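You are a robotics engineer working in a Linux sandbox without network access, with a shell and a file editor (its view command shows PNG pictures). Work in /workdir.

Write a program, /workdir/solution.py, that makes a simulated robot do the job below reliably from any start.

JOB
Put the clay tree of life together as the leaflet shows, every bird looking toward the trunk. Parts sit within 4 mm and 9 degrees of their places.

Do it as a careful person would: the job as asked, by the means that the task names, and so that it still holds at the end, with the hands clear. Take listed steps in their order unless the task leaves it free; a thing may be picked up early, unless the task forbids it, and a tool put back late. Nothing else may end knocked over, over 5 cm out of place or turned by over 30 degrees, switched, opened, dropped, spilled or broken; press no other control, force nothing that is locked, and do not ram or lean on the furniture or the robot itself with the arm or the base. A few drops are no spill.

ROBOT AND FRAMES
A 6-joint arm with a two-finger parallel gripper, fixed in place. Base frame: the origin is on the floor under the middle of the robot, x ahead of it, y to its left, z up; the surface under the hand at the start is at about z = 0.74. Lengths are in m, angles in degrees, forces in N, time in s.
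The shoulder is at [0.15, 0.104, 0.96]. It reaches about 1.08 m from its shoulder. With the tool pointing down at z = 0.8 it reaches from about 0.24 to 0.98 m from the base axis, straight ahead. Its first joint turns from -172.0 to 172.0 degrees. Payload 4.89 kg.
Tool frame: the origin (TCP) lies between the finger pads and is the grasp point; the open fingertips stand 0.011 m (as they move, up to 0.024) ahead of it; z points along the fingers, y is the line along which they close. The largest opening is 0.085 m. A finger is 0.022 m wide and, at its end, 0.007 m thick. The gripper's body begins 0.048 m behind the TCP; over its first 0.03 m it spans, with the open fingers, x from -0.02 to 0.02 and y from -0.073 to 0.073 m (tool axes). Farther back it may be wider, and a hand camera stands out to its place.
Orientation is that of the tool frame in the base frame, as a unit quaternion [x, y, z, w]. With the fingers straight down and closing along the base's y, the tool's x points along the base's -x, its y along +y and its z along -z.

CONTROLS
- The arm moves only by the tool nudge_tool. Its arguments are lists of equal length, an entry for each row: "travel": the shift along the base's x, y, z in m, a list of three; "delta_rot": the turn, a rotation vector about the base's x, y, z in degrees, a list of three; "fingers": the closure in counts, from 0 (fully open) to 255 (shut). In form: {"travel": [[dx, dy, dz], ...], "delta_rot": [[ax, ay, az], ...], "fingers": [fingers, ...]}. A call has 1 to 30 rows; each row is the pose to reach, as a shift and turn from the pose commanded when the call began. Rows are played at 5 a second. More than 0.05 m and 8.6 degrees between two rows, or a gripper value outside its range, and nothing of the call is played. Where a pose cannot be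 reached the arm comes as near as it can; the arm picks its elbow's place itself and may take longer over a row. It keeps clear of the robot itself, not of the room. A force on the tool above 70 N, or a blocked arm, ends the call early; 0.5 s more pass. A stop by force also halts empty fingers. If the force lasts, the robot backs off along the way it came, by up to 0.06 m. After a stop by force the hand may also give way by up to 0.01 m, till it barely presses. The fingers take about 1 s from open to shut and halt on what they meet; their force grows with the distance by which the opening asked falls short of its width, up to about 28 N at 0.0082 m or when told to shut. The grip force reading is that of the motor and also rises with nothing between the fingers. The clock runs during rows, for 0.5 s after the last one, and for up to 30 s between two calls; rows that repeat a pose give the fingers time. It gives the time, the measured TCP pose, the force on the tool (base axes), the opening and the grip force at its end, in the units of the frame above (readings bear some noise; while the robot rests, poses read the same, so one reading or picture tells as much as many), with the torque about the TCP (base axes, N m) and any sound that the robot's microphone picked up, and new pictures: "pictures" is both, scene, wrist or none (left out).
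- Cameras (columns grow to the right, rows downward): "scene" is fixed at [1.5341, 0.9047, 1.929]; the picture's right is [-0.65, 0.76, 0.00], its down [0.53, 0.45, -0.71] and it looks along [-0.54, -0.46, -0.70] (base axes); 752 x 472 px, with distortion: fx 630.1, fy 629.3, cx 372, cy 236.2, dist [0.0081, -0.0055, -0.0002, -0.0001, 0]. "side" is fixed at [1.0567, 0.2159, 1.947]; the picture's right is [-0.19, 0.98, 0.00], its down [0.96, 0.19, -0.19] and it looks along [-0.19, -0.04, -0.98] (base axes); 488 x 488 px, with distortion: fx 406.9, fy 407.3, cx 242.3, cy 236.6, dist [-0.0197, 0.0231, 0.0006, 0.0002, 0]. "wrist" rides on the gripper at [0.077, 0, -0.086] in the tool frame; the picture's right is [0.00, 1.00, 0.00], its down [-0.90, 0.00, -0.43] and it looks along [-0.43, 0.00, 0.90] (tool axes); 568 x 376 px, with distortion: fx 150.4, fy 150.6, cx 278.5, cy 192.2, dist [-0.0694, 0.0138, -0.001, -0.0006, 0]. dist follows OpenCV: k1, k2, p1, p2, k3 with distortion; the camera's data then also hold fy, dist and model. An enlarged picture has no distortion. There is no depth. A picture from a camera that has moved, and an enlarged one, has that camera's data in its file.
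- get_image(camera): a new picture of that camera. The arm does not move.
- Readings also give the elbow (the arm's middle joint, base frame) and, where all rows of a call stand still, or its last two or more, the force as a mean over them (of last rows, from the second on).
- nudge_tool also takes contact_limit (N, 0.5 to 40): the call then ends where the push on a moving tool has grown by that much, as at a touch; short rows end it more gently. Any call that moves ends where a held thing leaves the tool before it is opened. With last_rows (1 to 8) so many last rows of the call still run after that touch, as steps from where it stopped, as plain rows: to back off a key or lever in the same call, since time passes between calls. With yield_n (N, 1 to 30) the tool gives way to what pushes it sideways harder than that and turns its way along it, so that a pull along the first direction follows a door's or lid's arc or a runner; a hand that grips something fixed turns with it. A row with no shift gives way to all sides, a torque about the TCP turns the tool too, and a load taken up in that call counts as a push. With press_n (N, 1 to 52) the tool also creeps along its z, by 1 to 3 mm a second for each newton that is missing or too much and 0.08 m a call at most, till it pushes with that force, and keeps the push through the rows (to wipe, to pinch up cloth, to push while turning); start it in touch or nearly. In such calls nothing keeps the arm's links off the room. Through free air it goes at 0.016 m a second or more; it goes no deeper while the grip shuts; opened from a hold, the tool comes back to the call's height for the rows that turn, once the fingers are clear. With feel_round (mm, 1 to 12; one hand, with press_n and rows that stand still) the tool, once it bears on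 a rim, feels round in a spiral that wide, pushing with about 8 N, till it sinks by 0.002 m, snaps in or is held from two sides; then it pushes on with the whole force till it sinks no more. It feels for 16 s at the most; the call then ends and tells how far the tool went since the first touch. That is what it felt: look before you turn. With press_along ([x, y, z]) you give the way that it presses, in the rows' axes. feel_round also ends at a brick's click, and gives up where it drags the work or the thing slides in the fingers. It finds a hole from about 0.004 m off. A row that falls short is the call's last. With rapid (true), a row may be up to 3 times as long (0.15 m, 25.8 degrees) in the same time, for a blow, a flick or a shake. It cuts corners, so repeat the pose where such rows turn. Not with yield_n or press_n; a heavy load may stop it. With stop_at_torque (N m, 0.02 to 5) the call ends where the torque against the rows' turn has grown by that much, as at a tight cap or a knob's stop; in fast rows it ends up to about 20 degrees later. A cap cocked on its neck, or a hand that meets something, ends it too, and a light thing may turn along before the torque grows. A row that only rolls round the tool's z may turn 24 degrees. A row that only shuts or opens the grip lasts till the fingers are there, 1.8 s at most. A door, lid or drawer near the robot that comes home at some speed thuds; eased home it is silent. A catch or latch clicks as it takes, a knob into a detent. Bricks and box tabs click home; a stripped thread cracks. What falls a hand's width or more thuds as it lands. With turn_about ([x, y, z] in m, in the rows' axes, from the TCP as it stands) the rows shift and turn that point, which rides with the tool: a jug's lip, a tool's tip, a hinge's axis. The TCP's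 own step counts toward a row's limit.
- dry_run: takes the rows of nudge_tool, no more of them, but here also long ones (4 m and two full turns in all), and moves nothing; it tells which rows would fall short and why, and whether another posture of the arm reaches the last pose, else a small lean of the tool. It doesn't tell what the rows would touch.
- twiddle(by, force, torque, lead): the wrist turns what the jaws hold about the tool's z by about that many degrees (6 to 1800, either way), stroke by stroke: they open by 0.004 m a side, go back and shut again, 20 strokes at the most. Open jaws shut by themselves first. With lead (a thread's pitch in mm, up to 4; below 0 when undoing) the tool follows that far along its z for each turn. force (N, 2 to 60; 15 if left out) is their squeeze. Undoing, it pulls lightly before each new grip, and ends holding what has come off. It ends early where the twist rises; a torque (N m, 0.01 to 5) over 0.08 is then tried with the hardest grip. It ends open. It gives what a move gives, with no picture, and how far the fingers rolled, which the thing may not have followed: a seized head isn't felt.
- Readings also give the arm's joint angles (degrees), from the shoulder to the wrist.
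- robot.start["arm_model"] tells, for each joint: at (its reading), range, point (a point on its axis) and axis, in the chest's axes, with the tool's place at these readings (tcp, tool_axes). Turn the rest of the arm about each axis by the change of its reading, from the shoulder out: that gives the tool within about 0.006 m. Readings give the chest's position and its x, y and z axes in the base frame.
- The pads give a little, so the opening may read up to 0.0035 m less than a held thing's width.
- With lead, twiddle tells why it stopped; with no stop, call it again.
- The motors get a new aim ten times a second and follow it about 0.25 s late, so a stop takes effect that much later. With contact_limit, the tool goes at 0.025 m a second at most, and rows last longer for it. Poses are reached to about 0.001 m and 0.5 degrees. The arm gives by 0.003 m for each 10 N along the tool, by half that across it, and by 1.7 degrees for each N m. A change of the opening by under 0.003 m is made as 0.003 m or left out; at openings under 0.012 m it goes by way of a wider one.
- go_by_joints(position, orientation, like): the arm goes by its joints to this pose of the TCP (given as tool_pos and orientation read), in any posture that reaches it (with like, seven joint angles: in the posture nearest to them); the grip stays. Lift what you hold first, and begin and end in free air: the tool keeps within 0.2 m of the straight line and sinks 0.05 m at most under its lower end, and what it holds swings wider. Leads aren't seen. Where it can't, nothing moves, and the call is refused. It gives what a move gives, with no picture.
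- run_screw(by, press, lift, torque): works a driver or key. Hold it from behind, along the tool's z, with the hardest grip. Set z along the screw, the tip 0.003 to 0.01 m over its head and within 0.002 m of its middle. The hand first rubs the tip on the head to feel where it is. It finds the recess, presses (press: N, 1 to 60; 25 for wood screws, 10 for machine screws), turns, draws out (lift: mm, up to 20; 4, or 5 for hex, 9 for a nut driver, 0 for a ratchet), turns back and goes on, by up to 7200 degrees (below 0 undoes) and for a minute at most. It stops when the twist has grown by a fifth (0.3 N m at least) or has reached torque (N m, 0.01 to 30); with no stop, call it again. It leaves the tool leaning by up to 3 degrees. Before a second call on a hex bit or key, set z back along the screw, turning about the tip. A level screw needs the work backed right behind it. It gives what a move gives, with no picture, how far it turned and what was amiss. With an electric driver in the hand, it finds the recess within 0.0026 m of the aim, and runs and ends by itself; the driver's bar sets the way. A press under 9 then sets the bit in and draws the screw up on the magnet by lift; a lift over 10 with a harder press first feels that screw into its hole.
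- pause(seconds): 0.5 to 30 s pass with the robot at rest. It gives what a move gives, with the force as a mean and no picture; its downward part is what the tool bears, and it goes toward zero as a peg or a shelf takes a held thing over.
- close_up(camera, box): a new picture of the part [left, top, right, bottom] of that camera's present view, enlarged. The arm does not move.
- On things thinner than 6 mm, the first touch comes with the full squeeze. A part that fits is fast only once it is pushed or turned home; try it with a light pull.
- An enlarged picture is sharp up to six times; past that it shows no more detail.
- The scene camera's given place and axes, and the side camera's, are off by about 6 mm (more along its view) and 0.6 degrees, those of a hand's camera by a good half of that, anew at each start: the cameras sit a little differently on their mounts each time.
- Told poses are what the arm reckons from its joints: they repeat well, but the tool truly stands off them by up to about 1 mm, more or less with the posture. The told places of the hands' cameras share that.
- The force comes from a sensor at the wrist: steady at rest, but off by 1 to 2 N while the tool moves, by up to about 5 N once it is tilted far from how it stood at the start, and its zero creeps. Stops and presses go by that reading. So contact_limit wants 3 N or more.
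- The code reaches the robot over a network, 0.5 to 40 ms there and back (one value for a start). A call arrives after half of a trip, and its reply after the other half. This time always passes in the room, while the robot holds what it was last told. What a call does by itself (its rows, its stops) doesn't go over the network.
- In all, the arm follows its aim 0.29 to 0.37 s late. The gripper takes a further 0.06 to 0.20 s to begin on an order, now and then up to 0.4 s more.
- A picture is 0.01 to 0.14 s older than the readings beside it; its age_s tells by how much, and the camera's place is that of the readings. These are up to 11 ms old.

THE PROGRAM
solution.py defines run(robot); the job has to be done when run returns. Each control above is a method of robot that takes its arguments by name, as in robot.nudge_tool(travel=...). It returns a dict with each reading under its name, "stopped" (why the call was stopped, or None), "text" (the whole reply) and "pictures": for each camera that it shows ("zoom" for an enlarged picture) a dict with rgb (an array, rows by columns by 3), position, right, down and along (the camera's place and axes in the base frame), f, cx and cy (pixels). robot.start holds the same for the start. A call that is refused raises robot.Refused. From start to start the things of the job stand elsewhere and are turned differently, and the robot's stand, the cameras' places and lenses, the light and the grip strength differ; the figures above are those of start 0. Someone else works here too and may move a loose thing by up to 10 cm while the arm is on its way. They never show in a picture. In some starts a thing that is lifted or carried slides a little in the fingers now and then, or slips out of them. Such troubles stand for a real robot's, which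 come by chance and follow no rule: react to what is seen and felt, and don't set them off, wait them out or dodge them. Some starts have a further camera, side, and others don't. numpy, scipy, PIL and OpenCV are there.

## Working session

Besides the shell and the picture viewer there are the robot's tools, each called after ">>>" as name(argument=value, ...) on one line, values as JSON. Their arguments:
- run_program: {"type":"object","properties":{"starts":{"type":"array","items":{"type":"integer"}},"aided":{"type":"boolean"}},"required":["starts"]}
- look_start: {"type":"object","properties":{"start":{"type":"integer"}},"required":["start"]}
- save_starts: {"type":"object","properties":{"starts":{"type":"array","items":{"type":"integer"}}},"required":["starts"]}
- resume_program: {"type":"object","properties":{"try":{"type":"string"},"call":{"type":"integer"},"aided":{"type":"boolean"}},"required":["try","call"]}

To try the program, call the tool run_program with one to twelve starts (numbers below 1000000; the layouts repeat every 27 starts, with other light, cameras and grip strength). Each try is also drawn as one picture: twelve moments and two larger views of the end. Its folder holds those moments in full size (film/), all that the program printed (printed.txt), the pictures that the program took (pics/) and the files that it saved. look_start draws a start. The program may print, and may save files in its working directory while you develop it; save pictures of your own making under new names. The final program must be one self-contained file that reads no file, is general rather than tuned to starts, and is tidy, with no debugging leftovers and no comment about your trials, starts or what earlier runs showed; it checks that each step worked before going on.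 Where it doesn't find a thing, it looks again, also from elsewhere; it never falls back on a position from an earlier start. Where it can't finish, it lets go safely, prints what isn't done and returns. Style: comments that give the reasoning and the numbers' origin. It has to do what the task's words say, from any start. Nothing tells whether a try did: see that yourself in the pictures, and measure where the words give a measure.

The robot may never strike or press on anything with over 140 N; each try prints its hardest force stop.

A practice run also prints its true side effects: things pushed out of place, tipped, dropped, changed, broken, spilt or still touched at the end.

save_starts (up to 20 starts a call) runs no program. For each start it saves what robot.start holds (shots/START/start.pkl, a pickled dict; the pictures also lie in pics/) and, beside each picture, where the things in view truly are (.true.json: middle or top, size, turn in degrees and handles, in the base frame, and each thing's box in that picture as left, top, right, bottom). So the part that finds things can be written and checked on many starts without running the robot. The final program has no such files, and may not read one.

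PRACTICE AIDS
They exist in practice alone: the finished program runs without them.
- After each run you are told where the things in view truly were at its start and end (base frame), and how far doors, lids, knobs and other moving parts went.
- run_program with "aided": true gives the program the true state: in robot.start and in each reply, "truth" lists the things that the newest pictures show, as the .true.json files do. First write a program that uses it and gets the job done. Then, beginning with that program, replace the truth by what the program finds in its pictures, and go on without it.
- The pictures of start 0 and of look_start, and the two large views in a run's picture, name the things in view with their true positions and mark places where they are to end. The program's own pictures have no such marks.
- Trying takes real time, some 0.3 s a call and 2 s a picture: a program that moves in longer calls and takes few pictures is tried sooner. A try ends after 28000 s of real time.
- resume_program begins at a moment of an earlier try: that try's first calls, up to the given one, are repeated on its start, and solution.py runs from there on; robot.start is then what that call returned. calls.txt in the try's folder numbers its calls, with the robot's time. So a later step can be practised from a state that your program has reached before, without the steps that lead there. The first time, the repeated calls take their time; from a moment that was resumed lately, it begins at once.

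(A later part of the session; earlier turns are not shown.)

>>> run_program(starts=[174,175,176,177,178,179,180,181,182,183,184,185])

```text
start 174: the program ran to its end; ended at 1155 s after 528 calls; force stops 0; side effects: none; picture: runs/031_start174/film.png
truly, at the start (base frame, m): tree foot middle [0.737, 0.267, 0.781], turned 90.0 degrees; short trunk piece middle [0.917, 0.33, 0.783], turned 27.0 degrees; long bough middle [0.654, 0.012, 0.775], turned 90.0 degrees; clay flower middle [0.711, 0.019, 0.774], turned -87.0 degrees; clay bird middle [0.803, 0.026, 0.772], turned -74.0 degrees; candle cup middle [0.898, 0.136, 0.767], turned 117.0 degrees; short candle middle [0.862, 0.222, 0.785], turned 90.0 degrees; clay flower middle [0.791, -0.107, 0.774], turned -90.0 degrees; clay bird middle [0.851, -0.027, 0.772], turned 132.0 degrees; candle cup middle [0.847, 0.563, 0.767], turned -106.0 degrees; short candle middle [0.862, 0.312, 0.785], turned 90.0 degrees; tall trunk piece middle [0.874, 0.504, 0.791], turned -41.0 degrees; short bough middle [0.644, 0.577, 0.775], turned -143.0 degrees; clay flower middle [0.833, 0.635, 0.774], turned -105.0 degrees; clay bird middle [0.881, 0.396, 0.772], turned -120.0 degrees; clay flower middle [0.797, 0.542, 0.774], turned -170.0 degrees
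truly, at the end (base frame, m): tree foot middle [0.737, 0.267, 0.781], turned 90.0 degrees; short trunk piece middle [0.737, 0.267, 0.825], turned 90.0 degrees; long bough middle [0.737, 0.267, 0.862], turned 90.0 degrees; clay flower middle [0.737, 0.219, 0.885], turned -90.0 degrees; clay bird middle [0.737, 0.36, 0.883], turned -90.0 degrees; candle cup middle [0.737, 0.132, 0.878], turned 172.0 degrees; short candle middle [0.737, 0.131, 0.911], turned 102.0 degrees; clay flower middle [0.737, 0.315, 0.885], turned -90.0 degrees; clay bird middle [0.737, 0.175, 0.883], turned 90.0 degrees; candle cup middle [0.737, 0.402, 0.878], turned -32.0 degrees; short candle middle [0.737, 0.403, 0.911], turned 103.0 degrees; tall trunk piece middle [0.737, 0.267, 0.908], turned -90.0 degrees; short bough middle [0.736, 0.267, 0.954], turned -90.0 degrees; clay flower middle [0.736, 0.221, 0.977], turned -90.0 degrees; clay bird middle [0.737, 0.357, 0.975], turned -91.0 degrees; clay flower middle [0.737, 0.313, 0.977], turned 90.0 degrees
The tree is complete.

start 175: the program ran to its end; ended at 869 s after 412 calls; force stops 0; side effects: none; picture: runs/031_start175/film.png
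truly, at the start (base frame, m): tree foot middle [0.628, 0.225, 0.781], turned 90.0 degrees; short trunk piece middle [0.653, 0.051, 0.783], turned -113.0 degrees; long bough middle [0.546, -0.03, 0.775], turned 90.0 degrees; clay flower middle [0.798, 0.01, 0.774], turned 0.0 degrees; clay bird middle [0.847, 0.158, 0.76], turned 74.0 degrees; candle cup middle [0.774, 0.112, 0.767], turned 66.0 degrees; short candle middle [0.753, 0.18, 0.785], turned 90.0 degrees; clay flower middle [0.66, -0.131, 0.774], turned -41.0 degrees; clay bird middle [0.747, -0.059, 0.772], turned -126.0 degrees; candle cup middle [0.831, 0.241, 0.767], turned 25.0 degrees; short candle middle [0.753, 0.27, 0.785], turned 90.0 degrees; tall trunk piece middle [0.527, 0.398, 0.791], turned 97.0 degrees; short bough middle [0.654, 0.667, 0.768], turned 10.0 degrees; clay flower middle [0.783, 0.366, 0.774], turned 73.0 degrees; clay bird middle [0.588, 0.42, 0.772], turned 175.0 degrees; clay flower middle [0.685, 0.515, 0.774], turned 167.0 degrees
truly, at the end (base frame, m): tree foot middle [0.628, 0.225, 0.781], turned 90.0 degrees; short trunk piece middle [0.628, 0.225, 0.825], turned -90.0 degrees; long bough middle [0.628, 0.225, 0.862], turned 90.0 degrees; clay flower middle [0.628, 0.177, 0.885], turned 89.0 degrees; clay bird middle [0.628, 0.317, 0.883], turned -90.0 degrees; candle cup middle [0.628, 0.09, 0.878], turned 145.0 degrees; short candle middle [0.628, 0.09, 0.911], turned 103.0 degrees; clay flower middle [0.628, 0.273, 0.885], turned -90.0 degrees; clay bird middle [0.628, 0.133, 0.883], turned 90.0 degrees; candle cup middle [0.628, 0.36, 0.878], turned -65.0 degrees; short candle middle [0.628, 0.36, 0.911], turned 117.0 degrees; tall trunk piece middle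 [0.628, 0.225, 0.908], turned 89.0 degrees; short bough middle [0.628, 0.225, 0.954], turned 90.0 degrees; clay flower middle [0.627, 0.179, 0.977], turned 89.0 degrees; clay bird middle [0.628, 0.315, 0.975], turned -90.0 degrees; clay flower middle [0.628, 0.271, 0.977], turned 90.0 degrees
The tree is complete.

start 176: the program ran to its end; ended at 837 s after 404 calls; force stops 0; side effects: none; picture: runs/031_start176/film.png
truly, at the start (base frame, m): tree foot middle [0.636, 0.218, 0.781], turned 89.0 degrees; short trunk piece middle [0.783, 0.355, 0.783], turned 29.0 degrees; long bough middle [0.547, -0.035, 0.775], turned 89.0 degrees; clay flower middle [0.706, 0.079, 0.774], turned -25.0 degrees; clay bird middle [0.815, 0.245, 0.772], turned 132.0 degrees; candle cup middle [0.764, 0.421, 0.767], turned -65.0 degrees; short candle middle [0.759, 0.17, 0.785], turned 89.0 degrees; clay flower middle [0.758, -0.11, 0.774], turned 56.0 degrees; clay bird middle [0.624, -0.058, 0.772], turned -144.0 degrees; candle cup middle [0.736, 0.029, 0.767], turned 132.0 degrees; short candle middle [0.762, 0.259, 0.785], turned 89.0 degrees; tall trunk piece middle [0.77, 0.508, 0.791], turned 153.0 degrees; short bough middle [0.551, 0.557, 0.775], turned 42.0 degrees; clay flower middle [0.714, 0.334, 0.774], turned 19.0 degrees; clay bird middle [0.818, 0.167, 0.772], turned -134.0 degrees; clay flower middle [0.623, 0.39, 0.774], turned -115.0 degrees
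truly, at the end (base frame, m): tree foot middle [0.636, 0.218, 0.781], turned 89.0 degrees; short trunk piece middle [0.635, 0.218, 0.825], turned 89.0 degrees; long bough middle [0.635, 0.218, 0.862], turned 88.0 degrees; clay flower middle [0.637, 0.266, 0.885], turned 88.0 degrees; clay bird middle [0.632, 0.125, 0.883], turned 89.0 degrees; candle cup middle [0.639, 0.353, 0.878], turned -154.0 degrees; short candle middle [0.631, 0.082, 0.911], turned 99.0 degrees; clay flower middle [0.634, 0.169, 0.885], turned 89.0 degrees; clay bird middle [0.638, 0.31, 0.883], turned -92.0 degrees; candle cup middle [0.631, 0.082, 0.878], turned -170.0 degrees; short candle middle [0.639, 0.353, 0.911], turned 113.0 degrees; tall trunk piece middle [0.635, 0.217, 0.908], turned 88.0 degrees; short bough middle [0.635, 0.217, 0.954], turned 88.0 degrees; clay flower middle [0.634, 0.172, 0.977], turned 88.0 degrees; clay bird middle [0.632, 0.127, 0.975], turned 88.0 degrees; clay flower middle [0.637, 0.263, 0.977], turned 88.0 degrees
Looking again: the short bough is no longer where it was.
The tree is complete.

start 177: the program ran to its end; ended at 796 s after 391 calls; force stops 0; side effects: none; picture: runs/031_start177/film.png
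truly, at the start (base frame, m): tree foot middle [0.64, 0.269, 0.781], turned 89.0 degrees; short trunk piece middle [0.704, 0.072, 0.783], turned -111.0 degrees; long bough middle [0.552, 0.016, 0.775], turned 89.0 degrees; clay flower middle [0.814, 0.055, 0.774], turned 2.0 degrees; clay bird middle [0.518, 0.243, 0.772], turned -92.0 degrees; candle cup middle [0.601, 0.085, 0.767], turned 91.0 degrees; short candle middle [0.764, 0.221, 0.785], turned 89.0 degrees; clay flower middle [0.672, -0.032, 0.774], turned 78.0 degrees; clay bird middle [0.67, -0.096, 0.772], turned 72.0 degrees; candle cup middle [0.799, 0.48, 0.767], turned 146.0 degrees; short candle middle [0.766, 0.311, 0.785], turned 89.0 degrees; tall trunk piece middle [0.563, 0.649, 0.791], turned -70.0 degrees; short bough middle [0.564, 0.496, 0.775], turned 89.0 degrees; clay flower middle [0.824, 0.267, 0.774], turned 45.0 degrees; clay bird middle [0.72, 0.385, 0.772], turned 55.0 degrees; clay flower middle [0.783, 0.386, 0.774], turned -157.0 degrees
truly, at the end (base frame, m): tree foot middle [0.64, 0.269, 0.781], turned 89.0 degrees; short trunk piece middle [0.64, 0.269, 0.825], turned -92.0 degrees; long bough middle [0.64, 0.269, 0.862], turned 88.0 degrees; clay flower middle [0.638, 0.221, 0.885], turned 88.0 degrees; clay bird middle [0.643, 0.361, 0.883], turned -92.0 degrees; candle cup middle [0.636, 0.134, 0.878], turned 169.0 degrees; short candle middle [0.636, 0.134, 0.911], turned 97.0 degrees; clay flower middle [0.641, 0.317, 0.885], turned 88.0 degrees; clay bird middle [0.637, 0.176, 0.883], turned 88.0 degrees; candle cup middle [0.644, 0.404, 0.878], turned 62.0 degrees; short candle middle [0.644, 0.404, 0.911], turned 117.0 degrees; tall trunk piece middle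 [0.639, 0.269, 0.908], turned -92.0 degrees; short bough middle [0.639, 0.268, 0.954], turned 88.0 degrees; clay flower middle [0.638, 0.222, 0.977], turned 88.0 degrees; clay bird middle [0.642, 0.358, 0.975], turned -93.0 degrees; clay flower middle [0.64, 0.314, 0.977], turned 88.0 degrees
The tree is complete.

start 178: the program ran to its end; ended at 805 s after 402 calls; force stops 0; side effects: none; picture: runs/031_start178/film.png
truly, at the start (base frame, m): tree foot middle [0.685, 0.217, 0.781], turned 90.0 degrees; short trunk piece middle [0.794, 0.081, 0.783], turned -75.0 degrees; long bough middle [0.602, -0.037, 0.775], turned 90.0 degrees; clay flower middle [0.695, -0.019, 0.774], turned 24.0 degrees; clay bird middle [0.799, 0.005, 0.772], turned -114.0 degrees; candle cup middle [0.858, 0.071, 0.767], turned 47.0 degrees; short candle middle [0.81, 0.172, 0.785], turned 90.0 degrees; clay flower middle [0.8, -0.089, 0.774], turned -72.0 degrees; clay bird middle [0.754, -0.132, 0.772], turned 95.0 degrees; candle cup middle [0.607, 0.331, 0.767], turned 52.0 degrees; short candle middle [0.81, 0.262, 0.785], turned 90.0 degrees; tall trunk piece middle [0.869, 0.268, 0.791], turned 26.0 degrees; short bough middle [0.589, 0.546, 0.775], turned 79.0 degrees; clay flower middle [0.843, 0.473, 0.774], turned -129.0 degrees; clay bird middle [0.682, 0.364, 0.772], turned -81.0 degrees; clay flower middle [0.661, 0.43, 0.774], turned -52.0 degrees
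truly, at the end (base frame, m): tree foot middle [0.685, 0.217, 0.781], turned 90.0 degrees; short trunk piece middle [0.685, 0.217, 0.825], turned -90.0 degrees; long bough middle [0.684, 0.217, 0.862], turned 90.0 degrees; clay flower middle [0.685, 0.169, 0.885], turned 90.0 degrees; clay bird middle [0.684, 0.309, 0.883], turned -90.0 degrees; candle cup middle [0.685, 0.081, 0.878], turned 105.0 degrees; short candle middle [0.685, 0.081, 0.911], turned 104.0 degrees; clay flower middle [0.684, 0.265, 0.885], turned -90.0 degrees; clay bird middle [0.685, 0.125, 0.883], turned 90.0 degrees; candle cup middle [0.684, 0.351, 0.878], turned -38.0 degrees; short candle middle [0.684, 0.352, 0.911], turned 118.0 degrees; tall trunk piece middle [0.685, 0.217, 0.908], turned 90.0 degrees; short bough middle [0.685, 0.217, 0.954], turned 91.0 degrees; clay flower middle [0.684, 0.263, 0.977], turned 90.0 degrees; clay bird middle [0.686, 0.127, 0.975], turned 90.0 degrees; clay flower middle [0.685, 0.171, 0.977], turned 90.0 degrees
The tree is complete.

start 179: the program ran to its end; ended at 1104 s after 492 calls; force stops 0; side effects: none; picture: runs/031_start179/film.png
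truly, at the start (base frame, m): tree foot middle [0.628, 0.325, 0.781], turned 90.0 degrees; short trunk piece middle [0.817, 0.445, 0.783], turned 168.0 degrees; long bough middle [0.546, 0.07, 0.775], turned 90.0 degrees; clay flower middle [0.62, 0.181, 0.774], turned -120.0 degrees; clay bird middle [0.803, 0.037, 0.772], turned 12.0 degrees; candle cup middle [0.606, 0.063, 0.767], turned -151.0 degrees; short candle middle [0.753, 0.28, 0.785], turned 90.0 degrees; clay flower middle [0.652, 0.015, 0.774], turned 98.0 degrees; clay bird middle [0.623, -0.034, 0.772], turned 162.0 degrees; candle cup middle [0.756, 0.099, 0.767], turned -85.0 degrees; short candle middle [0.753, 0.37, 0.785], turned 90.0 degrees; tall trunk piece middle [0.771, 0.191, 0.791], turned -59.0 degrees; short bough middle [0.66, 0.562, 0.775], turned -102.0 degrees; clay flower middle [0.579, 0.679, 0.774], turned -177.0 degrees; clay bird middle [0.743, 0.467, 0.772], turned -111.0 degrees; clay flower middle [0.763, 0.601, 0.774], turned 76.0 degrees
truly, at the end (base frame, m): tree foot middle [0.628, 0.325, 0.781], turned 90.0 degrees; short trunk piece middle [0.628, 0.325, 0.825], turned 90.0 degrees; long bough middle [0.628, 0.325, 0.862], turned 91.0 degrees; clay flower middle [0.629, 0.277, 0.885], turned -89.0 degrees; clay bird middle [0.629, 0.233, 0.883], turned 91.0 degrees; candle cup middle [0.626, 0.46, 0.878], turned 140.0 degrees; short candle middle [0.753, 0.28, 0.785], turned 90.0 degrees; clay flower middle [0.627, 0.373, 0.885], turned 90.0 degrees; clay bird middle [0.627, 0.417, 0.883], turned -89.0 degrees; candle cup middle [0.63, 0.19, 0.878], turned -46.0 degrees; short candle middle [0.753, 0.37, 0.785], turned 90.0 degrees; tall trunk piece middle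 [0.628, 0.325, 0.908], turned -89.0 degrees; short bough middle [0.628, 0.325, 0.954], turned -89.0 degrees; clay flower middle [0.627, 0.371, 0.977], turned 90.0 degrees; clay bird middle [0.627, 0.415, 0.975], turned -89.0 degrees; clay flower middle [0.628, 0.28, 0.977], turned 91.0 degrees
Looking again: the cup is no longer where it was.
Stopped because the sun cannot be taken. Not placed: sun, candle, candle.

start 180: the program ran to its end; ended at 871 s after 432 calls; force stops 0; side effects: none; picture: runs/031_start180/film.png
truly, at the start (base frame, m): tree foot middle [0.628, 0.275, 0.781], turned 90.0 degrees; short trunk piece middle [0.818, 0.415, 0.783], turned -166.0 degrees; long bough middle [0.506, -0.071, 0.775], turned 9.0 degrees; clay flower middle [0.537, 0.118, 0.774], turned 87.0 degrees; clay bird middle [0.742, 0.106, 0.772], turned 34.0 degrees; candle cup middle [0.519, 0.021, 0.767], turned -33.0 degrees; short candle middle [0.753, 0.23, 0.785], turned 90.0 degrees; clay flower middle [0.718, -0.096, 0.774], turned -145.0 degrees; clay bird middle [0.692, -0.049, 0.772], turned -167.0 degrees; candle cup middle [0.67, 0.477, 0.767], turned 142.0 degrees; short candle middle [0.753, 0.32, 0.785], turned 90.0 degrees; tall trunk piece middle [0.75, 0.605, 0.791], turned 34.0 degrees; short bough middle [0.546, 0.5, 0.775], turned 90.0 degrees; clay flower middle [0.528, 0.298, 0.774], turned 81.0 degrees; clay bird middle [0.612, 0.637, 0.772], turned 127.0 degrees; clay flower middle [0.679, 0.686, 0.774], turned 80.0 degrees
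truly, at the end (base frame, m): tree foot middle [0.628, 0.275, 0.781], turned 90.0 degrees; short trunk piece middle [0.628, 0.275, 0.825], turned -90.0 degrees; long bough middle [0.628, 0.275, 0.862], turned 89.0 degrees; clay flower middle [0.628, 0.323, 0.885], turned 89.0 degrees; clay bird middle [0.627, 0.183, 0.883], turned 89.0 degrees; candle cup middle [0.626, 0.14, 0.878], turned 52.0 degrees; short candle middle [0.626, 0.14, 0.911], turned 102.0 degrees; clay flower middle [0.627, 0.228, 0.885], turned -91.0 degrees; clay bird middle [0.629, 0.368, 0.883], turned -90.0 degrees; candle cup middle [0.629, 0.411, 0.878], turned 21.0 degrees; short candle middle [0.629, 0.411, 0.911], turned 116.0 degrees; tall trunk piece middle [0.628, 0.275, 0.908], turned 90.0 degrees; short bough middle [0.627, 0.276, 0.954], turned 90.0 degrees; clay flower middle [0.628, 0.23, 0.977], turned 90.0 degrees; clay bird middle [0.628, 0.185, 0.975], turned 90.0 degrees; clay flower middle [0.627, 0.321, 0.977], turned -90.0 degrees
The tree is complete.

start 181: the program ran to its end; ended at 880 s after 433 calls; force stops 0; side effects: none; picture: runs/031_start181/film.png
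truly, at the start (base frame, m): tree foot middle [0.791, 0.147, 0.781], turned 90.0 degrees; short trunk piece middle [0.861, -0.114, 0.783], turned 17.0 degrees; long bough middle [0.706, -0.107, 0.775], turned 90.0 degrees; clay flower middle [0.964, -0.02, 0.774], turned -23.0 degrees; clay bird middle [0.803, -0.043, 0.772], turned -108.0 degrees; candle cup middle [0.95, 0.258, 0.767], turned -35.0 degrees; short candle middle [0.915, 0.101, 0.785], turned 90.0 degrees; clay flower middle [0.872, -0.227, 0.774], turned -62.0 degrees; clay bird middle [0.828, -0.173, 0.772], turned 110.0 degrees; candle cup middle [0.95, 0.325, 0.767], turned -72.0 degrees; short candle middle [0.916, 0.191, 0.785], turned 90.0 degrees; tall trunk piece middle [0.966, 0.106, 0.791], turned 117.0 degrees; short bough middle [0.71, 0.373, 0.775], turned 90.0 degrees; clay flower middle [0.953, 0.434, 0.774], turned -160.0 degrees; clay bird middle [0.773, 0.335, 0.772], turned -3.0 degrees; clay flower middle [0.695, 0.514, 0.774], turned -4.0 degrees
truly, at the end (base frame, m): tree foot middle [0.791, 0.147, 0.781], turned 90.0 degrees; short trunk piece middle [0.791, 0.147, 0.825], turned 89.0 degrees; long bough middle [0.791, 0.147, 0.862], turned 89.0 degrees; clay flower middle [0.791, 0.195, 0.885], turned -91.0 degrees; clay bird middle [0.792, 0.239, 0.883], turned -90.0 degrees; candle cup middle [0.79, 0.012, 0.878], turned 29.0 degrees; short candle middle [0.79, 0.012, 0.911], turned 100.0 degrees; clay flower middle [0.791, 0.099, 0.885], turned -90.0 degrees; clay bird middle [0.79, 0.055, 0.883], turned 89.0 degrees; candle cup middle [0.792, 0.282, 0.878], turned -48.0 degrees; short candle middle [0.792, 0.282, 0.911], turned -103.0 degrees; tall trunk piece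 middle [0.791, 0.147, 0.908], turned 90.0 degrees; short bough middle [0.791, 0.147, 0.954], turned 90.0 degrees; clay flower middle [0.791, 0.101, 0.977], turned -90.0 degrees; clay bird middle [0.792, 0.237, 0.975], turned -91.0 degrees; clay flower middle [0.791, 0.193, 0.977], turned -90.0 degrees
The tree is complete.

start 182: the program ran to its end; ended at 947 s after 436 calls; force stops 0; side effects: none; picture: runs/031_start182/film.png
truly, at the start (base frame, m): tree foot middle [0.637, 0.232, 0.781], turned 90.0 degrees; short trunk piece middle [0.78, 0.346, 0.783], turned -89.0 degrees; long bough middle [0.556, -0.023, 0.775], turned 90.0 degrees; clay flower middle [0.703, 0.013, 0.774], turned -105.0 degrees; clay bird middle [0.81, 0.018, 0.772], turned 109.0 degrees; candle cup middle [0.789, 0.13, 0.767], turned -163.0 degrees; short candle middle [0.762, 0.188, 0.785], turned 90.0 degrees; clay flower middle [0.678, -0.138, 0.774], turned 153.0 degrees; clay bird middle [0.611, -0.065, 0.772], turned -94.0 degrees; candle cup middle [0.809, 0.08, 0.767], turned -13.0 degrees; short candle middle [0.762, 0.278, 0.785], turned 90.0 degrees; tall trunk piece middle [0.61, 0.124, 0.791], turned -33.0 degrees; short bough middle [0.56, 0.624, 0.775], turned 85.0 degrees; clay flower middle [0.814, 0.435, 0.774], turned 37.0 degrees; clay bird middle [0.63, 0.463, 0.772], turned 73.0 degrees; clay flower middle [0.866, 0.356, 0.754], turned -2.0 degrees
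truly, at the end (base frame, m): tree foot middle [0.637, 0.232, 0.781], turned 90.0 degrees; short trunk piece middle [0.637, 0.232, 0.825], turned -90.0 degrees; long bough middle [0.637, 0.232, 0.862], turned 90.0 degrees; clay flower middle [0.637, 0.184, 0.885], turned -90.0 degrees; clay bird middle [0.637, 0.14, 0.883], turned 90.0 degrees; candle cup middle [0.637, 0.367, 0.878], turned 93.0 degrees; short candle middle [0.637, 0.097, 0.911], turned 103.0 degrees; clay flower middle [0.637, 0.28, 0.885], turned 90.0 degrees; clay bird middle [0.638, 0.325, 0.883], turned -90.0 degrees; candle cup middle [0.637, 0.097, 0.878], turned 66.0 degrees; short candle middle [0.637, 0.367, 0.911], turned 118.0 degrees; tall trunk piece middle [0.637, 0.232, 0.908], turned -90.0 degrees; short bough middle [0.637, 0.232, 0.954], turned 90.0 degrees; clay flower middle [0.637, 0.186, 0.977], turned 90.0 degrees; clay bird middle [0.637, 0.142, 0.975], turned 90.0 degrees; clay flower middle [0.637, 0.278, 0.977], turned 90.0 degrees
The tree is complete.

start 183: the program ran to its end; ended at 85 s after 65 calls; force stops 0; side effects: none; picture: runs/031_start183/film.png
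truly, at the start (base frame, m): tree foot middle [0.728, 0.175, 0.781], turned 90.0 degrees; short trunk piece middle [0.776, 0.009, 0.783], turned 82.0 degrees; long bough middle [0.646, -0.08, 0.775], turned 90.0 degrees; clay flower middle [0.615, 0.11, 0.774], turned -86.0 degrees; clay bird middle [0.947, 0.177, 0.76], turned -66.0 degrees; candle cup middle [0.883, 0.05, 0.767], turned -13.0 degrees; short candle middle [0.853, 0.13, 0.785], turned 90.0 degrees; clay flower middle [0.809, -0.152, 0.774], turned -37.0 degrees; clay bird middle [0.858, -0.097, 0.772], turned -45.0 degrees; candle cup middle [0.823, 0.527, 0.767], turned 65.0 degrees; short candle middle [0.853, 0.22, 0.785], turned 90.0 degrees; tall trunk piece middle [0.833, 0.349, 0.791], turned 96.0 degrees; short bough middle [0.646, 0.4, 0.775], turned 90.0 degrees; clay flower middle [0.755, 0.35, 0.774], turned -126.0 degrees; clay bird middle [0.915, 0.344, 0.772], turned -63.0 degrees; clay flower middle [0.897, 0.406, 0.774], turned 17.0 degrees
truly, at the end (base frame, m): tree foot middle [0.728, 0.175, 0.781], turned 90.0 degrees; short trunk piece middle [0.776, 0.009, 0.783], turned 82.0 degrees; long bough middle [0.646, -0.08, 0.775], turned 90.0 degrees; clay flower middle [0.615, 0.11, 0.774], turned -86.0 degrees; clay bird middle [0.947, 0.177, 0.76], turned -66.0 degrees; candle cup middle [0.883, 0.05, 0.767], turned -13.0 degrees; short candle middle [0.853, 0.13, 0.785], turned 90.0 degrees; clay flower middle [0.809, -0.152, 0.774], turned -37.0 degrees; clay bird middle [0.858, -0.097, 0.772], turned -45.0 degrees; candle cup middle [0.823, 0.527, 0.767], turned 65.0 degrees; short candle middle [0.853, 0.22, 0.785], turned 90.0 degrees; tall trunk piece middle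 [0.833, 0.349, 0.791], turned 96.0 degrees; short bough middle [0.646, 0.4, 0.775], turned 90.0 degrees; clay flower middle [0.755, 0.35, 0.774], turned -126.0 degrees; clay bird middle [0.915, 0.344, 0.772], turned -63.0 degrees; clay flower middle [0.897, 0.406, 0.774], turned 17.0 degrees
Stopped because the foot was not found. Not placed: short trunk, long bough, pink flower, pink flower, blue bird, blue bird, cup, cup, tall trunk, short bough, orange flower, orange flower, white bird, white bird, sun, candle, candle.

start 184: the program ran to its end; ended at 1030 s after 520 calls; force stops 0; side effects: none; picture: runs/031_start184/film.png
truly, at the start (base frame, m): tree foot middle [0.682, 0.232, 0.781], turned 92.0 degrees; short trunk piece middle [0.74, -0.031, 0.783], turned 54.0 degrees; long bough middle [0.606, -0.025, 0.775], turned 92.0 degrees; clay flower middle [0.57, 0.258, 0.774], turned 30.0 degrees; clay bird middle [0.871, 0.015, 0.772], turned -120.0 degrees; candle cup middle [0.878, 0.193, 0.767], turned -84.0 degrees; short candle middle [0.808, 0.19, 0.785], turned 92.0 degrees; clay flower middle [0.787, -0.064, 0.774], turned 94.0 degrees; clay bird middle [0.755, -0.121, 0.772], turned 54.0 degrees; candle cup middle [0.732, 0.416, 0.767], turned -107.0 degrees; short candle middle [0.805, 0.28, 0.785], turned 92.0 degrees; tall trunk piece middle [0.664, 0.387, 0.791], turned -134.0 degrees; short bough middle [0.593, 0.455, 0.775], turned 92.0 degrees; clay flower middle [0.845, 0.343, 0.774], turned -2.0 degrees; clay bird middle [0.83, 0.456, 0.772], turned -18.0 degrees; clay flower middle [0.837, 0.548, 0.774], turned -54.0 degrees
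truly, at the end (base frame, m): tree foot middle [0.682, 0.232, 0.781], turned 92.0 degrees; short trunk piece middle [0.681, 0.232, 0.825], turned 91.0 degrees; long bough middle [0.681, 0.232, 0.862], turned -89.0 degrees; clay flower middle [0.682, 0.184, 0.885], turned 91.0 degrees; clay bird middle [0.679, 0.324, 0.883], turned -88.0 degrees; candle cup middle [0.678, 0.367, 0.878], turned 165.0 degrees; short candle middle [0.684, 0.097, 0.911], turned 101.0 degrees; clay flower middle [0.68, 0.28, 0.885], turned 91.0 degrees; clay bird middle [0.683, 0.14, 0.883], turned 91.0 degrees; candle cup middle [0.684, 0.097, 0.878], turned -45.0 degrees; short candle middle [0.678, 0.367, 0.911], turned 120.0 degrees; tall trunk piece middle [0.681, 0.232, 0.908], turned -89.0 degrees; short bough middle [0.681, 0.232, 0.954], turned 91.0 degrees; clay flower middle [0.68, 0.278, 0.977], turned -89.0 degrees; clay bird middle [0.679, 0.322, 0.975], turned -89.0 degrees; clay flower middle [0.681, 0.185, 0.977], turned -89.0 degrees
Looking again: the short trunk is no longer where it was.
Looking again: a move was stopped: stopped in row 7: the held thing left the tool; the commanded pose is now the measured one.
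The tree is complete.

start 185: the program ran to its end; ended at 927 s after 446 calls; force stops 0; side effects: none; picture: runs/031_start185/film.png
truly, at the start (base frame, m): tree foot middle [0.63, 0.18, 0.781], turned 89.0 degrees; short trunk piece middle [0.805, 0.061, 0.783], turned 55.0 degrees; long bough middle [0.543, -0.073, 0.775], turned 89.0 degrees; clay flower middle [0.794, 0.245, 0.774], turned 12.0 degrees; clay bird middle [0.518, 0.11, 0.772], turned 13.0 degrees; candle cup middle [0.523, 0.258, 0.767], turned 127.0 degrees; short candle middle [0.754, 0.133, 0.785], turned 89.0 degrees; clay flower middle [0.627, -0.163, 0.774], turned 125.0 degrees; clay bird middle [0.601, -0.099, 0.772], turned -53.0 degrees; candle cup middle [0.78, 0.472, 0.767], turned -18.0 degrees; short candle middle [0.756, 0.223, 0.785], turned 89.0 degrees; tall trunk piece middle [0.552, 0.364, 0.791], turned 6.0 degrees; short bough middle [0.702, 0.578, 0.775], turned 160.0 degrees; clay flower middle [0.689, 0.484, 0.774], turned -150.0 degrees; clay bird middle [0.562, 0.575, 0.772], turned -54.0 degrees; clay flower middle [0.711, 0.315, 0.774], turned 174.0 degrees
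truly, at the end (base frame, m): tree foot middle [0.63, 0.18, 0.781], turned 89.0 degrees; short trunk piece middle [0.63, 0.18, 0.825], turned 89.0 degrees; long bough middle [0.63, 0.179, 0.862], turned 89.0 degrees; clay flower middle [0.631, 0.227, 0.885], turned -91.0 degrees; clay bird middle [0.628, 0.087, 0.883], turned 89.0 degrees; candle cup middle [0.627, 0.045, 0.878], turned -146.0 degrees; short candle middle [0.627, 0.045, 0.911], turned 104.0 degrees; clay flower middle [0.629, 0.131, 0.885], turned -91.0 degrees; clay bird middle [0.631, 0.272, 0.883], turned -91.0 degrees; candle cup middle [0.632, 0.314, 0.878], turned -116.0 degrees; short candle middle [0.632, 0.314, 0.911], turned 118.0 degrees; tall trunk piece middle [0.63, 0.18, 0.908], turned 90.0 degrees; short bough middle [0.629, 0.18, 0.954], turned 89.0 degrees; clay flower middle [0.629, 0.134, 0.977], turned -91.0 degrees; clay bird middle [0.628, 0.089, 0.975], turned 90.0 degrees; clay flower middle [0.63, 0.226, 0.977], turned -91.0 degrees
Looking again: the short trunk is no longer where it was.
The tree is complete.
```

```bash
cd /workdir; cat dev/hooks.py; ls runs/031_start183 runs/031_start183/pics | head -80; cat runs/031_start183/log.txt | cut -c1-220
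```

```text
# ======================= development hooks (not in the final file) =======================
import pickle, time, traceback
LOG=dict(views=[],events=[]); JOB=[None]
def _f(v,k=1000,n=1): return '('+','.join(f'{x*k:.{n}f}' for x in np.ravel(v))+')'
def _rel(a,b):
    d=inverse(a)@b; return _f(d[:3,3])+_f(rotation_vector(d),1)
def say(*a):
    with open('log.txt','a') as f: _print(f'[{_T[0]:4.0f}]',*a,file=f)
_T=[0]; TAG=['']; SLOT=[None]; _print=print
_note=Arm.note
def note(self,reply):
    _note(self,reply); _T[0]=reply.get('t',0); self.reply=reply; self.force=np.array(reply['contact_force'])
    txt=reply.get('text','')
    ls=[l for l in txt.splitlines() if any(w in l for w in ('heard','leant on','out of reach','short'))]
    if ls: say('   TEXT',ls)
Arm.note=note
_look=Arm.look
def look(self,points,load=None):
    v=_look(self,points,load); v.n=len(LOG['views']); J=JOB[0]; S=J.scene
    th=S.things+([S.held] if S.held else [])
    LOG['views'].append(dict(rgb=cv2.imencode('.png',v.rgb)[1],f=v.f,centre=v.centre,told=v.told,camera=v.camera,hand=v.hand,grey=v.grey.copy(),width=self.width,t=_T[0],tag=TAG[0],force=self.force,tool=self.tool,slot=SLOT[0] and J.steps.index(SLOT[0]),slots=[th.index(x.thing) if x.thing in th else None for x in J.steps],
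        things=[(t.kind.name,t.place,t.slot is not None) for t in th],board=S.board.copy(),leaflet=S.leaflet,held=S.held and (S.held.kind.name,J.grip,-1)))
    return v
Arm.look=look
_feel=Arm.feel
def feel(self,goal,step,limit):
    a=self.tool; r=_feel(self,goal,step,limit)
    if r or step<0.002: say(f'   feel from {_f((a-goal)[:3,3])} to {_f((self.tool-goal)[:3,3])} F{_f(self.force,1)}',(r or '')[:60])
    return r
Arm.feel=feel
_mf=Arm.move_fingers
def mf(self,o):
    _mf(self,o)
    if o==0: say(f'   shut {self.width*1000:.1f} F{_f(self.force,1)}')
Arm.move_fingers=mf
_fit=fit
FITS=[]
def fit(shape,place,views,*a,**k):
    r=_fit(shape,place,views,*a,**k); FITS.append((r,place,shape)); del FITS[:-80]; return r
def _ag(f): return f'{f.agreement:.2f}/{f.count}'
def wrapm(cls,name,before=None,after=None):
    orig=getattr(cls,name)
    def w(self,*a,**k):
        c=before(self,*a,**k) if before else None
        try: r=orig(self,*a,**k)
        except Exception as e:
            if after: after(self,c,e,*a,**k)
            raise
        if after: after(self,c,r,*a,**k)
        return r
    setattr(cls,name,w)
def _things(J): return '; '.join(f'{t.kind.name}{_f(t.centre,1,3)}{t.tilt:.0f}{"?"*bool(t.doubtful)}' for t in J.scene.loose() if t.doubtful)+' MISSING '+str([k.name for k in J.scene.missing()])
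def _nv(): return f'v{len(LOG["views"])-1}'
wrapm(Job,'calibrate_on_foot',None,lambda J,c,r,o:say('calib',_nv(),r,'corr',_rel(np.eye(4),J.arm.correction),'foot',_f(J.scene.foot.place[:3,3],1,4),round(heading(J.scene.foot.place[:3,0]),1),[_ag(f[0]) for f in FITS[-5:]]))
wrapm(Job,'survey',None,lambda J,c,r,v:say('survey',_nv(),_things(J)))
wrapm(Job,'follow_tree',None,lambda J,c,r,v:say('follow_tree',_nv(),_f(J.scene.foot.place[:3,3],1,4),round(heading(J.scene.foot.place[:3,0]),1)))
wrapm(Job,'inspect',lambda J,t:t.place,lambda J,c,r,t:say('inspect',_nv(),t.kind.name,_rel(c,t.place),f'tilt {t.tilt:.0f}',r or ''))
wrapm(Job,'take',lambda J,m:say(f'TAKE {m.thing.kind.name} at {_f(m.thing.centre,1,3)} tilt {m.thing.tilt:.0f} cost {m.cost:.1f} az {m.grasp.azimuth} pitch {m.grasp.pitch} w {m.grasp.width*1000:.0f} manner {m.grasp.manner} way {m.way[2]*1000:.0f} to {_f(m.goal[:3,3],1,3)}'))
_judge=Scene.judge; MER=[]
def judge(self,*a,**k):
    r=_judge(self,*a,**k); MER.append(round(float(r[0]),2)); del MER[:-8]; return r
Scene.judge=judge
wrapm(Job,'confirm',lambda J,t:(MER.clear(),t.place)[1],lambda J,c,r,t:say('   confirm',_nv(),_rel(c,t.place),sorted(MER)[::-1][:2],r or ''))
wrapm(Job,'close_on',None,lambda J,c,r,m:say('   near',_nv(),_ag(FITS[-1][0]),_rel(FITS[-1][1],FITS[-1][0].place)))
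wrapm(Job,'look_at_load',lambda J,*a:J.grip,lambda J,c,r,*a:say('   load',_nv(),_rel(c,J.grip),' '.join(_ag(f[0]) for f in FITS[-3:]),f'w {J.arm.width*1000:.1f}'))
def _tw(J,s):
    return f'twist {wrap(2*(heading(s.thing.place[:3,0])-heading(J.scene.foot.place[:3,0])))/2:.1f}'
QUIET=[False]
wrapm(Job,'refit',lambda J,s,v:(s.thing.place,SLOT[0] and SLOT[0].seat()),lambda J,c,r,s,v:QUIET[0] or say('   refit',s.kind.name,_nv(),_ag(FITS[-1][0]),*(('seat moved',_rel(c[1],SLOT[0].seat())) if SLOT[0] and SLOT[0].parent is s else ('moved',_rel(c[0],s.thing.place),'off',s.parent and _rel(s.seat(),s.thing.place))),_tw(J,s)))
wrapm(Job,'is_on',None,lambda J,c,r,s,g:say('   is_on',_nv(),r,f'gap {g*1000:.1f}',_ag(FITS[-2][0]),_ag(FITS[-1][0])))
wrapm(Job,'mount',lambda J,m,s:SLOT.__setitem__(0,s),lambda J,c,r,m,s:SLOT.__setitem__(0,None))
AUD=[]
_adm=Slot.admits
def adm(self,place):
    r=_adm(self,place)
    if QUIET[0]:
        off=inverse(self.seat())@place; AUD.append(f'{self.kind.name[:9]} {_ag(FITS[-1][0])} {np.linalg.norm(off[:3,3])*1000:.1f}mm {angle(off[:3,2],Z):.1f}d'+('' if r else ' BAD'))
    return r
Slot.admits=adm
wrapm(Job,'audit',lambda J:(QUIET.__setitem__(0,True),AUD.clear()),lambda J,c,r:(QUIET.__setitem__(0,False),say('AUDIT',_nv(),r,'; '.join(AUD),[_tw(J,s) for s in J.steps if s.thing and 'bough' in s.kind.name])))
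wrapm(Job,'straighten',lambda J,s,g:s.lever>0.06 and J.swung_by(J.arm.tool@g),lambda J,c,r,s,g:c and say('   straighten',f'{c[0]*1000:.1f}mm {c[1]:.2f} -> {J.swung_by(J.arm.tool@g)[1]:.2f}',r or ''))
wrapm(Job,'true_up',None,lambda J,c,r:r and say('TRUE_UP',r))
def print(*a,**k):
    if not str(a[0]).startswith('Placed'): _print(*a,**k)
    say('>>',*a)
_init=Job.__init__
def init(self,robot):
    _init(self,robot); JOB[0]=self
Job.__init__=init
_run=run
def run(robot):
    try: _run(robot)
    except Exception: print(traceback.format_exc())
    finally:
        J=JOB[0]; LOG['things']=[(t.kind.name,t.place,t.slot is not None) for t in J.scene.things]
        pickle.dump(LOG,open('views.pkl','wb')); say('cpu',time.process_time())
runs/031_start183:
calls.txt
film
film.png
log.txt
pics
printed.txt
solution.py
views.pkl

runs/031_start183/pics:
000_scene.json
000_scene.png
000_side.json
000_side.png
000_wrist.json
000_wrist.png
005_zoom.json
005_zoom.png
008_zoom.json
008_zoom.png
012_zoom.json
012_zoom.png
015_zoom.json
015_zoom.png
019_zoom.json
019_zoom.png
022_zoom.json
022_zoom.png
026_zoom.json
026_zoom.png
029_zoom.json
029_zoom.png
033_zoom.json
033_zoom.png
037_zoom.json
037_zoom.png
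040_zoom.json
040_zoom.png
045_zoom.json
045_zoom.png
049_zoom.json
049_zoom.png
052_zoom.json
052_zoom.png
056_zoom.json
056_zoom.png
060_zoom.json
060_zoom.png
063_zoom.json
063_zoom.png
068_zoom.json
068_zoom.png
072_zoom.json
072_zoom.png
075_zoom.json
075_zoom.png
[  80] >> Stopped because the foot was not found. Not placed: short trunk, long bough, pink flower, pink flower, blue bird, blue bird, cup, cup, tall trunk, short bough, orange flower, orange flower, white bird, white bi
[  85] cpu 15.71524172
```

View /workdir/runs/031_start183/film.png

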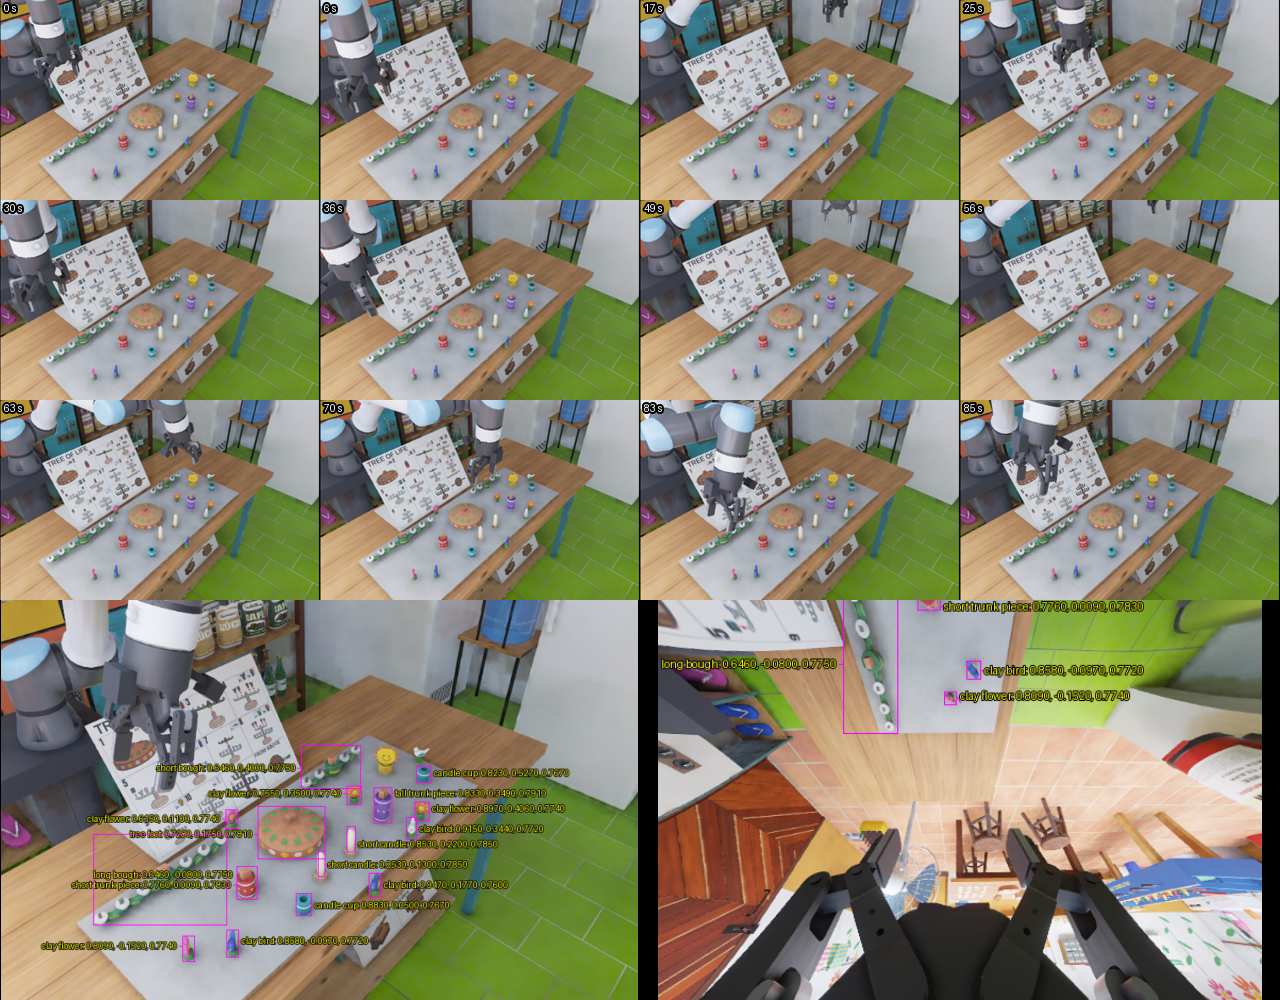

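View /workdir/runs/031_start179/film.png

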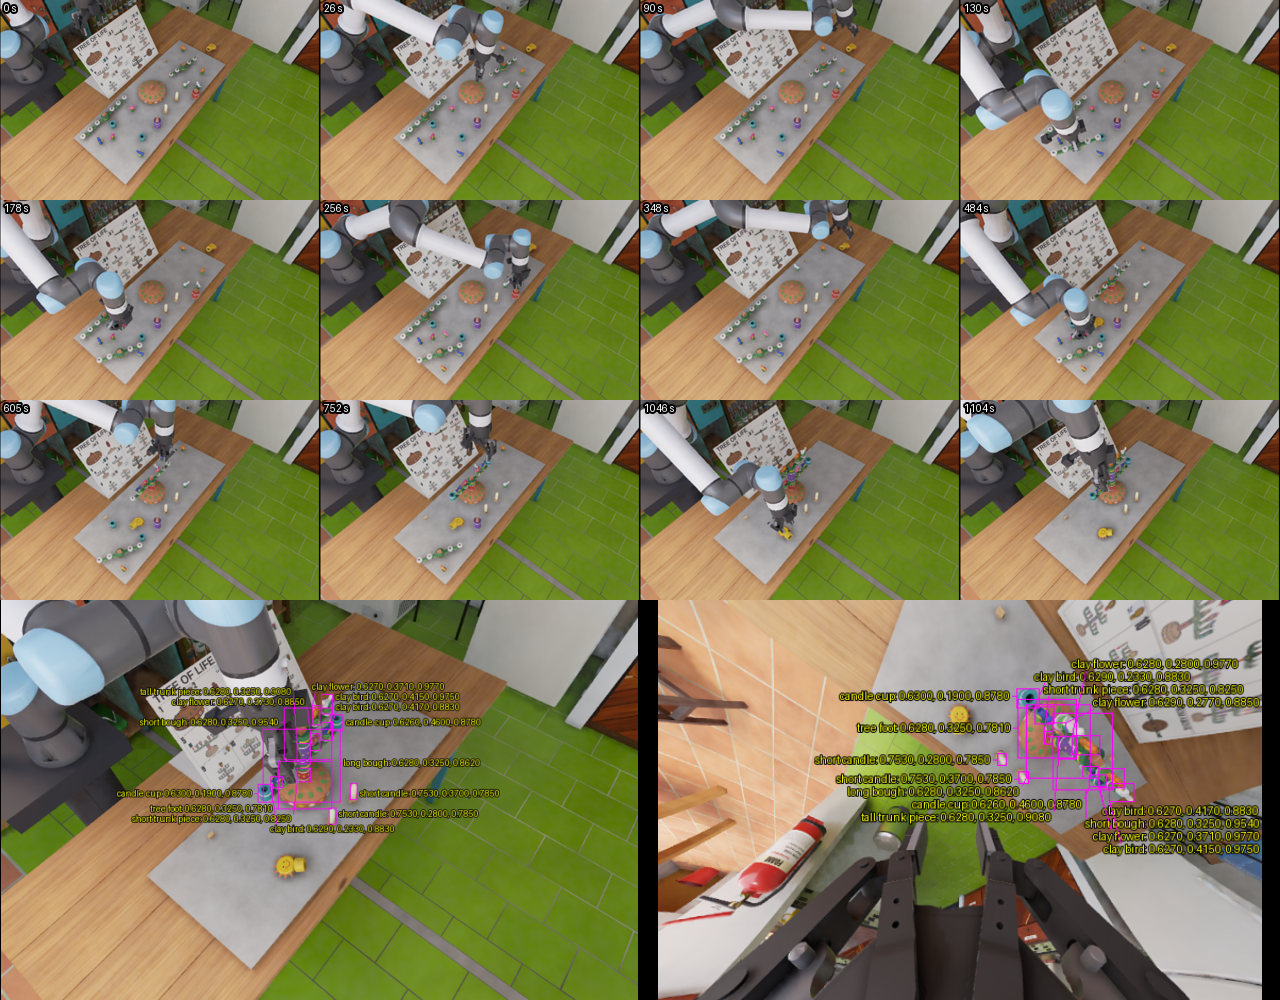

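```bash
cd /workdir; grep -n -A12 "TAKE sun" runs/031_start179/log.txt | cut -c1-200; tail -5 runs/031_start179/log.txt | cut -c1-200; cd dev; cat rv.py; python rv.py 4 031_start183:0,1,2,3,4,5,6,7,8,9,10,11,12,13,14,15
```

```text
33:[ 279] TAKE sun at (0.698,0.819,0.753) tilt 102 cost 2.0 az 240 pitch -130 w 32 manner 3 way 102 to (0.658,0.764,0.761)
34-[ 308]    confirm v29 (-0.1,-0.1,-0.0)(0.2,-0.0,0.2) [1.44] 
35-[ 319]    shut 31.6 F(-0.8,-0.5,-0.4)
36-[ 319]    near v30 0.92/299 (0.1,-0.1,-0.1)(-0.1,-0.1,0.2)
37-[ 334] inspect v32 sun (1.6,-0.2,-0.5)(-0.1,-1.5,-4.3) tilt 102 
38:[ 334] TAKE sun at (0.661,0.801,0.753) tilt 102 cost 1.9 az 270 pitch -130 w 32 manner 1 way 102 to (0.683,0.108,0.773)
39-[ 350]    confirm v33 (0.2,0.1,-0.1)(-0.1,-0.0,-0.0) [1.43] 
40-[ 361]    shut 31.6 F(0.2,0.0,-0.1)
41-[ 361]    near v34 0.91/399 (-0.2,0.2,0.0)(0.1,-0.1,-0.1)
42-[ 372]    load v35 (0.9,0.1,0.4)(-0.3,-0.7,-0.6) 0.96/195 0.95/198 0.95/198 w 31.6
43-[ 382]    feel from (0.6,0.2,9.8) to (0.1,-0.7,5.9) F(0.9,0.4,0.3) stopped in row 12: the force on the tool changed by as much 
44-[ 387]    confirm v36 (-0.1,-0.1,0.3)(-0.0,-0.0,-0.1) [1.46] 
45-[ 387] TAKE short trunk at (0.817,0.445,0.784) tilt 0 cost 0.1 az 210 pitch 0 w 34 manner 0 way 90 to (0.628,0.325,0.795)
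46-[ 393]    confirm v37 (-0.1,-0.1,0.3)(0.0,0.0,-0.1) [1.13, 0.86] 
47-[ 404]    shut 33.6 F(0.3,0.2,0.9)
48-[ 404]    near v38 0.84/484 (-0.2,0.1,-0.2)(0.0,0.0,0.1)
49-[ 411]    load v39 (0.3,-0.4,-0.0)(0.0,-0.1,0.2) 0.84/466 0.83/466 0.84/470 w 33.6
50-[ 411]    refit foot v39 1.00/412 seat moved (-0.4,-0.0,0.0)(0.0,-0.0,0.1) twist 0.0
--
190:[ 980] TAKE sun at (0.688,0.144,0.765) tilt 102 cost 0.7 az 90 pitch 90 w 32 manner 1 way 90 to (0.785,0.119,0.773)
191-[ 996]    confirm v110 (-0.1,0.2,-0.3)(0.4,0.2,0.4) [1.44] 
192-[1006]    shut 32.0 F(0.4,1.9,0.3)
193-[1006]    near v111 0.99/471 (-0.3,-0.0,-0.0)(0.0,-0.1,0.2)
194-[1017]    load v112 (-0.2,0.1,0.6)(0.3,0.4,-0.1) 0.98/454 0.98/454 0.99/458 w 32.0
195-[1027]    feel from (0.2,0.4,9.7) to (-0.2,0.3,6.3) F(0.1,0.7,0.6) stopped in row 10: the force on the tool changed by as much 
196-[1032]    confirm v113 (-1.3,0.1,0.3)(0.5,1.0,5.2) [1.43] 
197:[1032] TAKE sun at (0.748,0.126,0.765) tilt 102 cost 0.6 az 90 pitch 90 w 32 manner 1 way 90 to (0.777,0.148,0.773)
198-[1048]    confirm v114 (-0.4,-0.1,0.1)(0.1,-0.1,-0.4) [1.44] 
199-[1058]    shut 32.0 F(-0.6,0.6,0.2)
200-[1058]    near v115 0.99/471 (-0.2,0.1,0.0)(-0.1,0.0,0.0)
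201-[1064]    load v116 (-1.0,0.1,0.3)(0.1,0.6,0.7) 0.98/445 0.99/446 0.98/447 w 32.0
202-[1074]    feel from (0.2,0.3,10.1) to (-0.3,-0.3,5.8) F(-0.3,0.5,-0.3) stopped in row 10: the force on the tool changed by as much 
203-[1078]    confirm v117 (0.4,-0.2,-0.1)(0.7,-0.2,-0.7) [1.43] 
204-[1078] >> Stopped because the sun cannot be taken. Not placed: sun, candle, candle.
205-[1104] cpu 229.128764503
[1064]    load v116 (-1.0,0.1,0.3)(0.1,0.6,0.7) 0.98/445 0.99/446 0.98/447 w 32.0
[1074]    feel from (0.2,0.3,10.1) to (-0.3,-0.3,5.8) F(-0.3,0.5,-0.3) stopped in row 10: the force on the tool changed by as much 
[1078]    confirm v117 (0.4,-0.2,-0.1)(0.7,-0.2,-0.7) [1.43] 
[1078] >> Stopped because the sun cannot be taken. Not placed: sun, candle, candle.
[1104] cpu 229.128764503
from core import *
class RV(View):
    def __init__(s,d):
        s.rgb=cv2.imdecode(d['rgb'],1); s.f=d['f']; s.centre=d['centre']; s.told=d['told']; s.camera=d['camera']; s.hand=d['hand']; s.grey=d['grey']
        s.size=np.array(s.rgb.shape[1::-1]); s.screens=[(hand_shape(round(d['width']/MM)),s.hand)]; s.d=d
    def scene(s):
        sc=Scene(s.d['board']); sc.leaflet=s.d['leaflet']; sc.things=[Thing(KINDS[k],p) for k,p,_ in s.d['things']]
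        for t,(_,_,on) in zip(sc.things,s.d['things']): t.slot=True if on else None
        if s.d['held']: s.held=sc.things[s.d['held'][2]]; s.held.place=s.hand@s.d['held'][1]
        return sc
_c={}
def rv(run,n):
    if run not in _c: _c[run]=pickle.load(open(sorted(glob.glob(f'/workdir/runs/{run}*'),key=len)[0]+'/views.pkl','rb'))
    return RV(_c[run]['views'][n])
def over(v,k=1):
    im=cv2.resize(v.rgb,None,fx=k,fy=k,interpolation=cv2.INTER_CUBIC); sc=v.scene(); sh=sc.shapes()
    for i,(s,p) in enumerate(sh):
        if s is LEAFLET: continue
        o=outline(v,s,p,v.screens+sh[:i]+sh[i+1:],60)
        if o is None: continue
        for q in o[0]: cv2.circle(im,tuple(int(round(a*4)) for a in (q+0.5)*k-0.5),2,(255,0,255),-1,cv2.LINE_AA,2)
    return im
if __name__=='__main__':
    L=[]
    for a in sys.argv[2:]:
        run,ns=a.split(':')
        for n in ns.split(','):
            raw=n.endswith('r'); v=rv(run,int(n.rstrip('r'))); L.append(dict(rgb=v.rgb if raw else over(v),name=f'{run} v{n} t={v.d["t"]:.0f}'))
    sheet(L,'/tmp/m.png',int(sys.argv[1]),crop=False)
```

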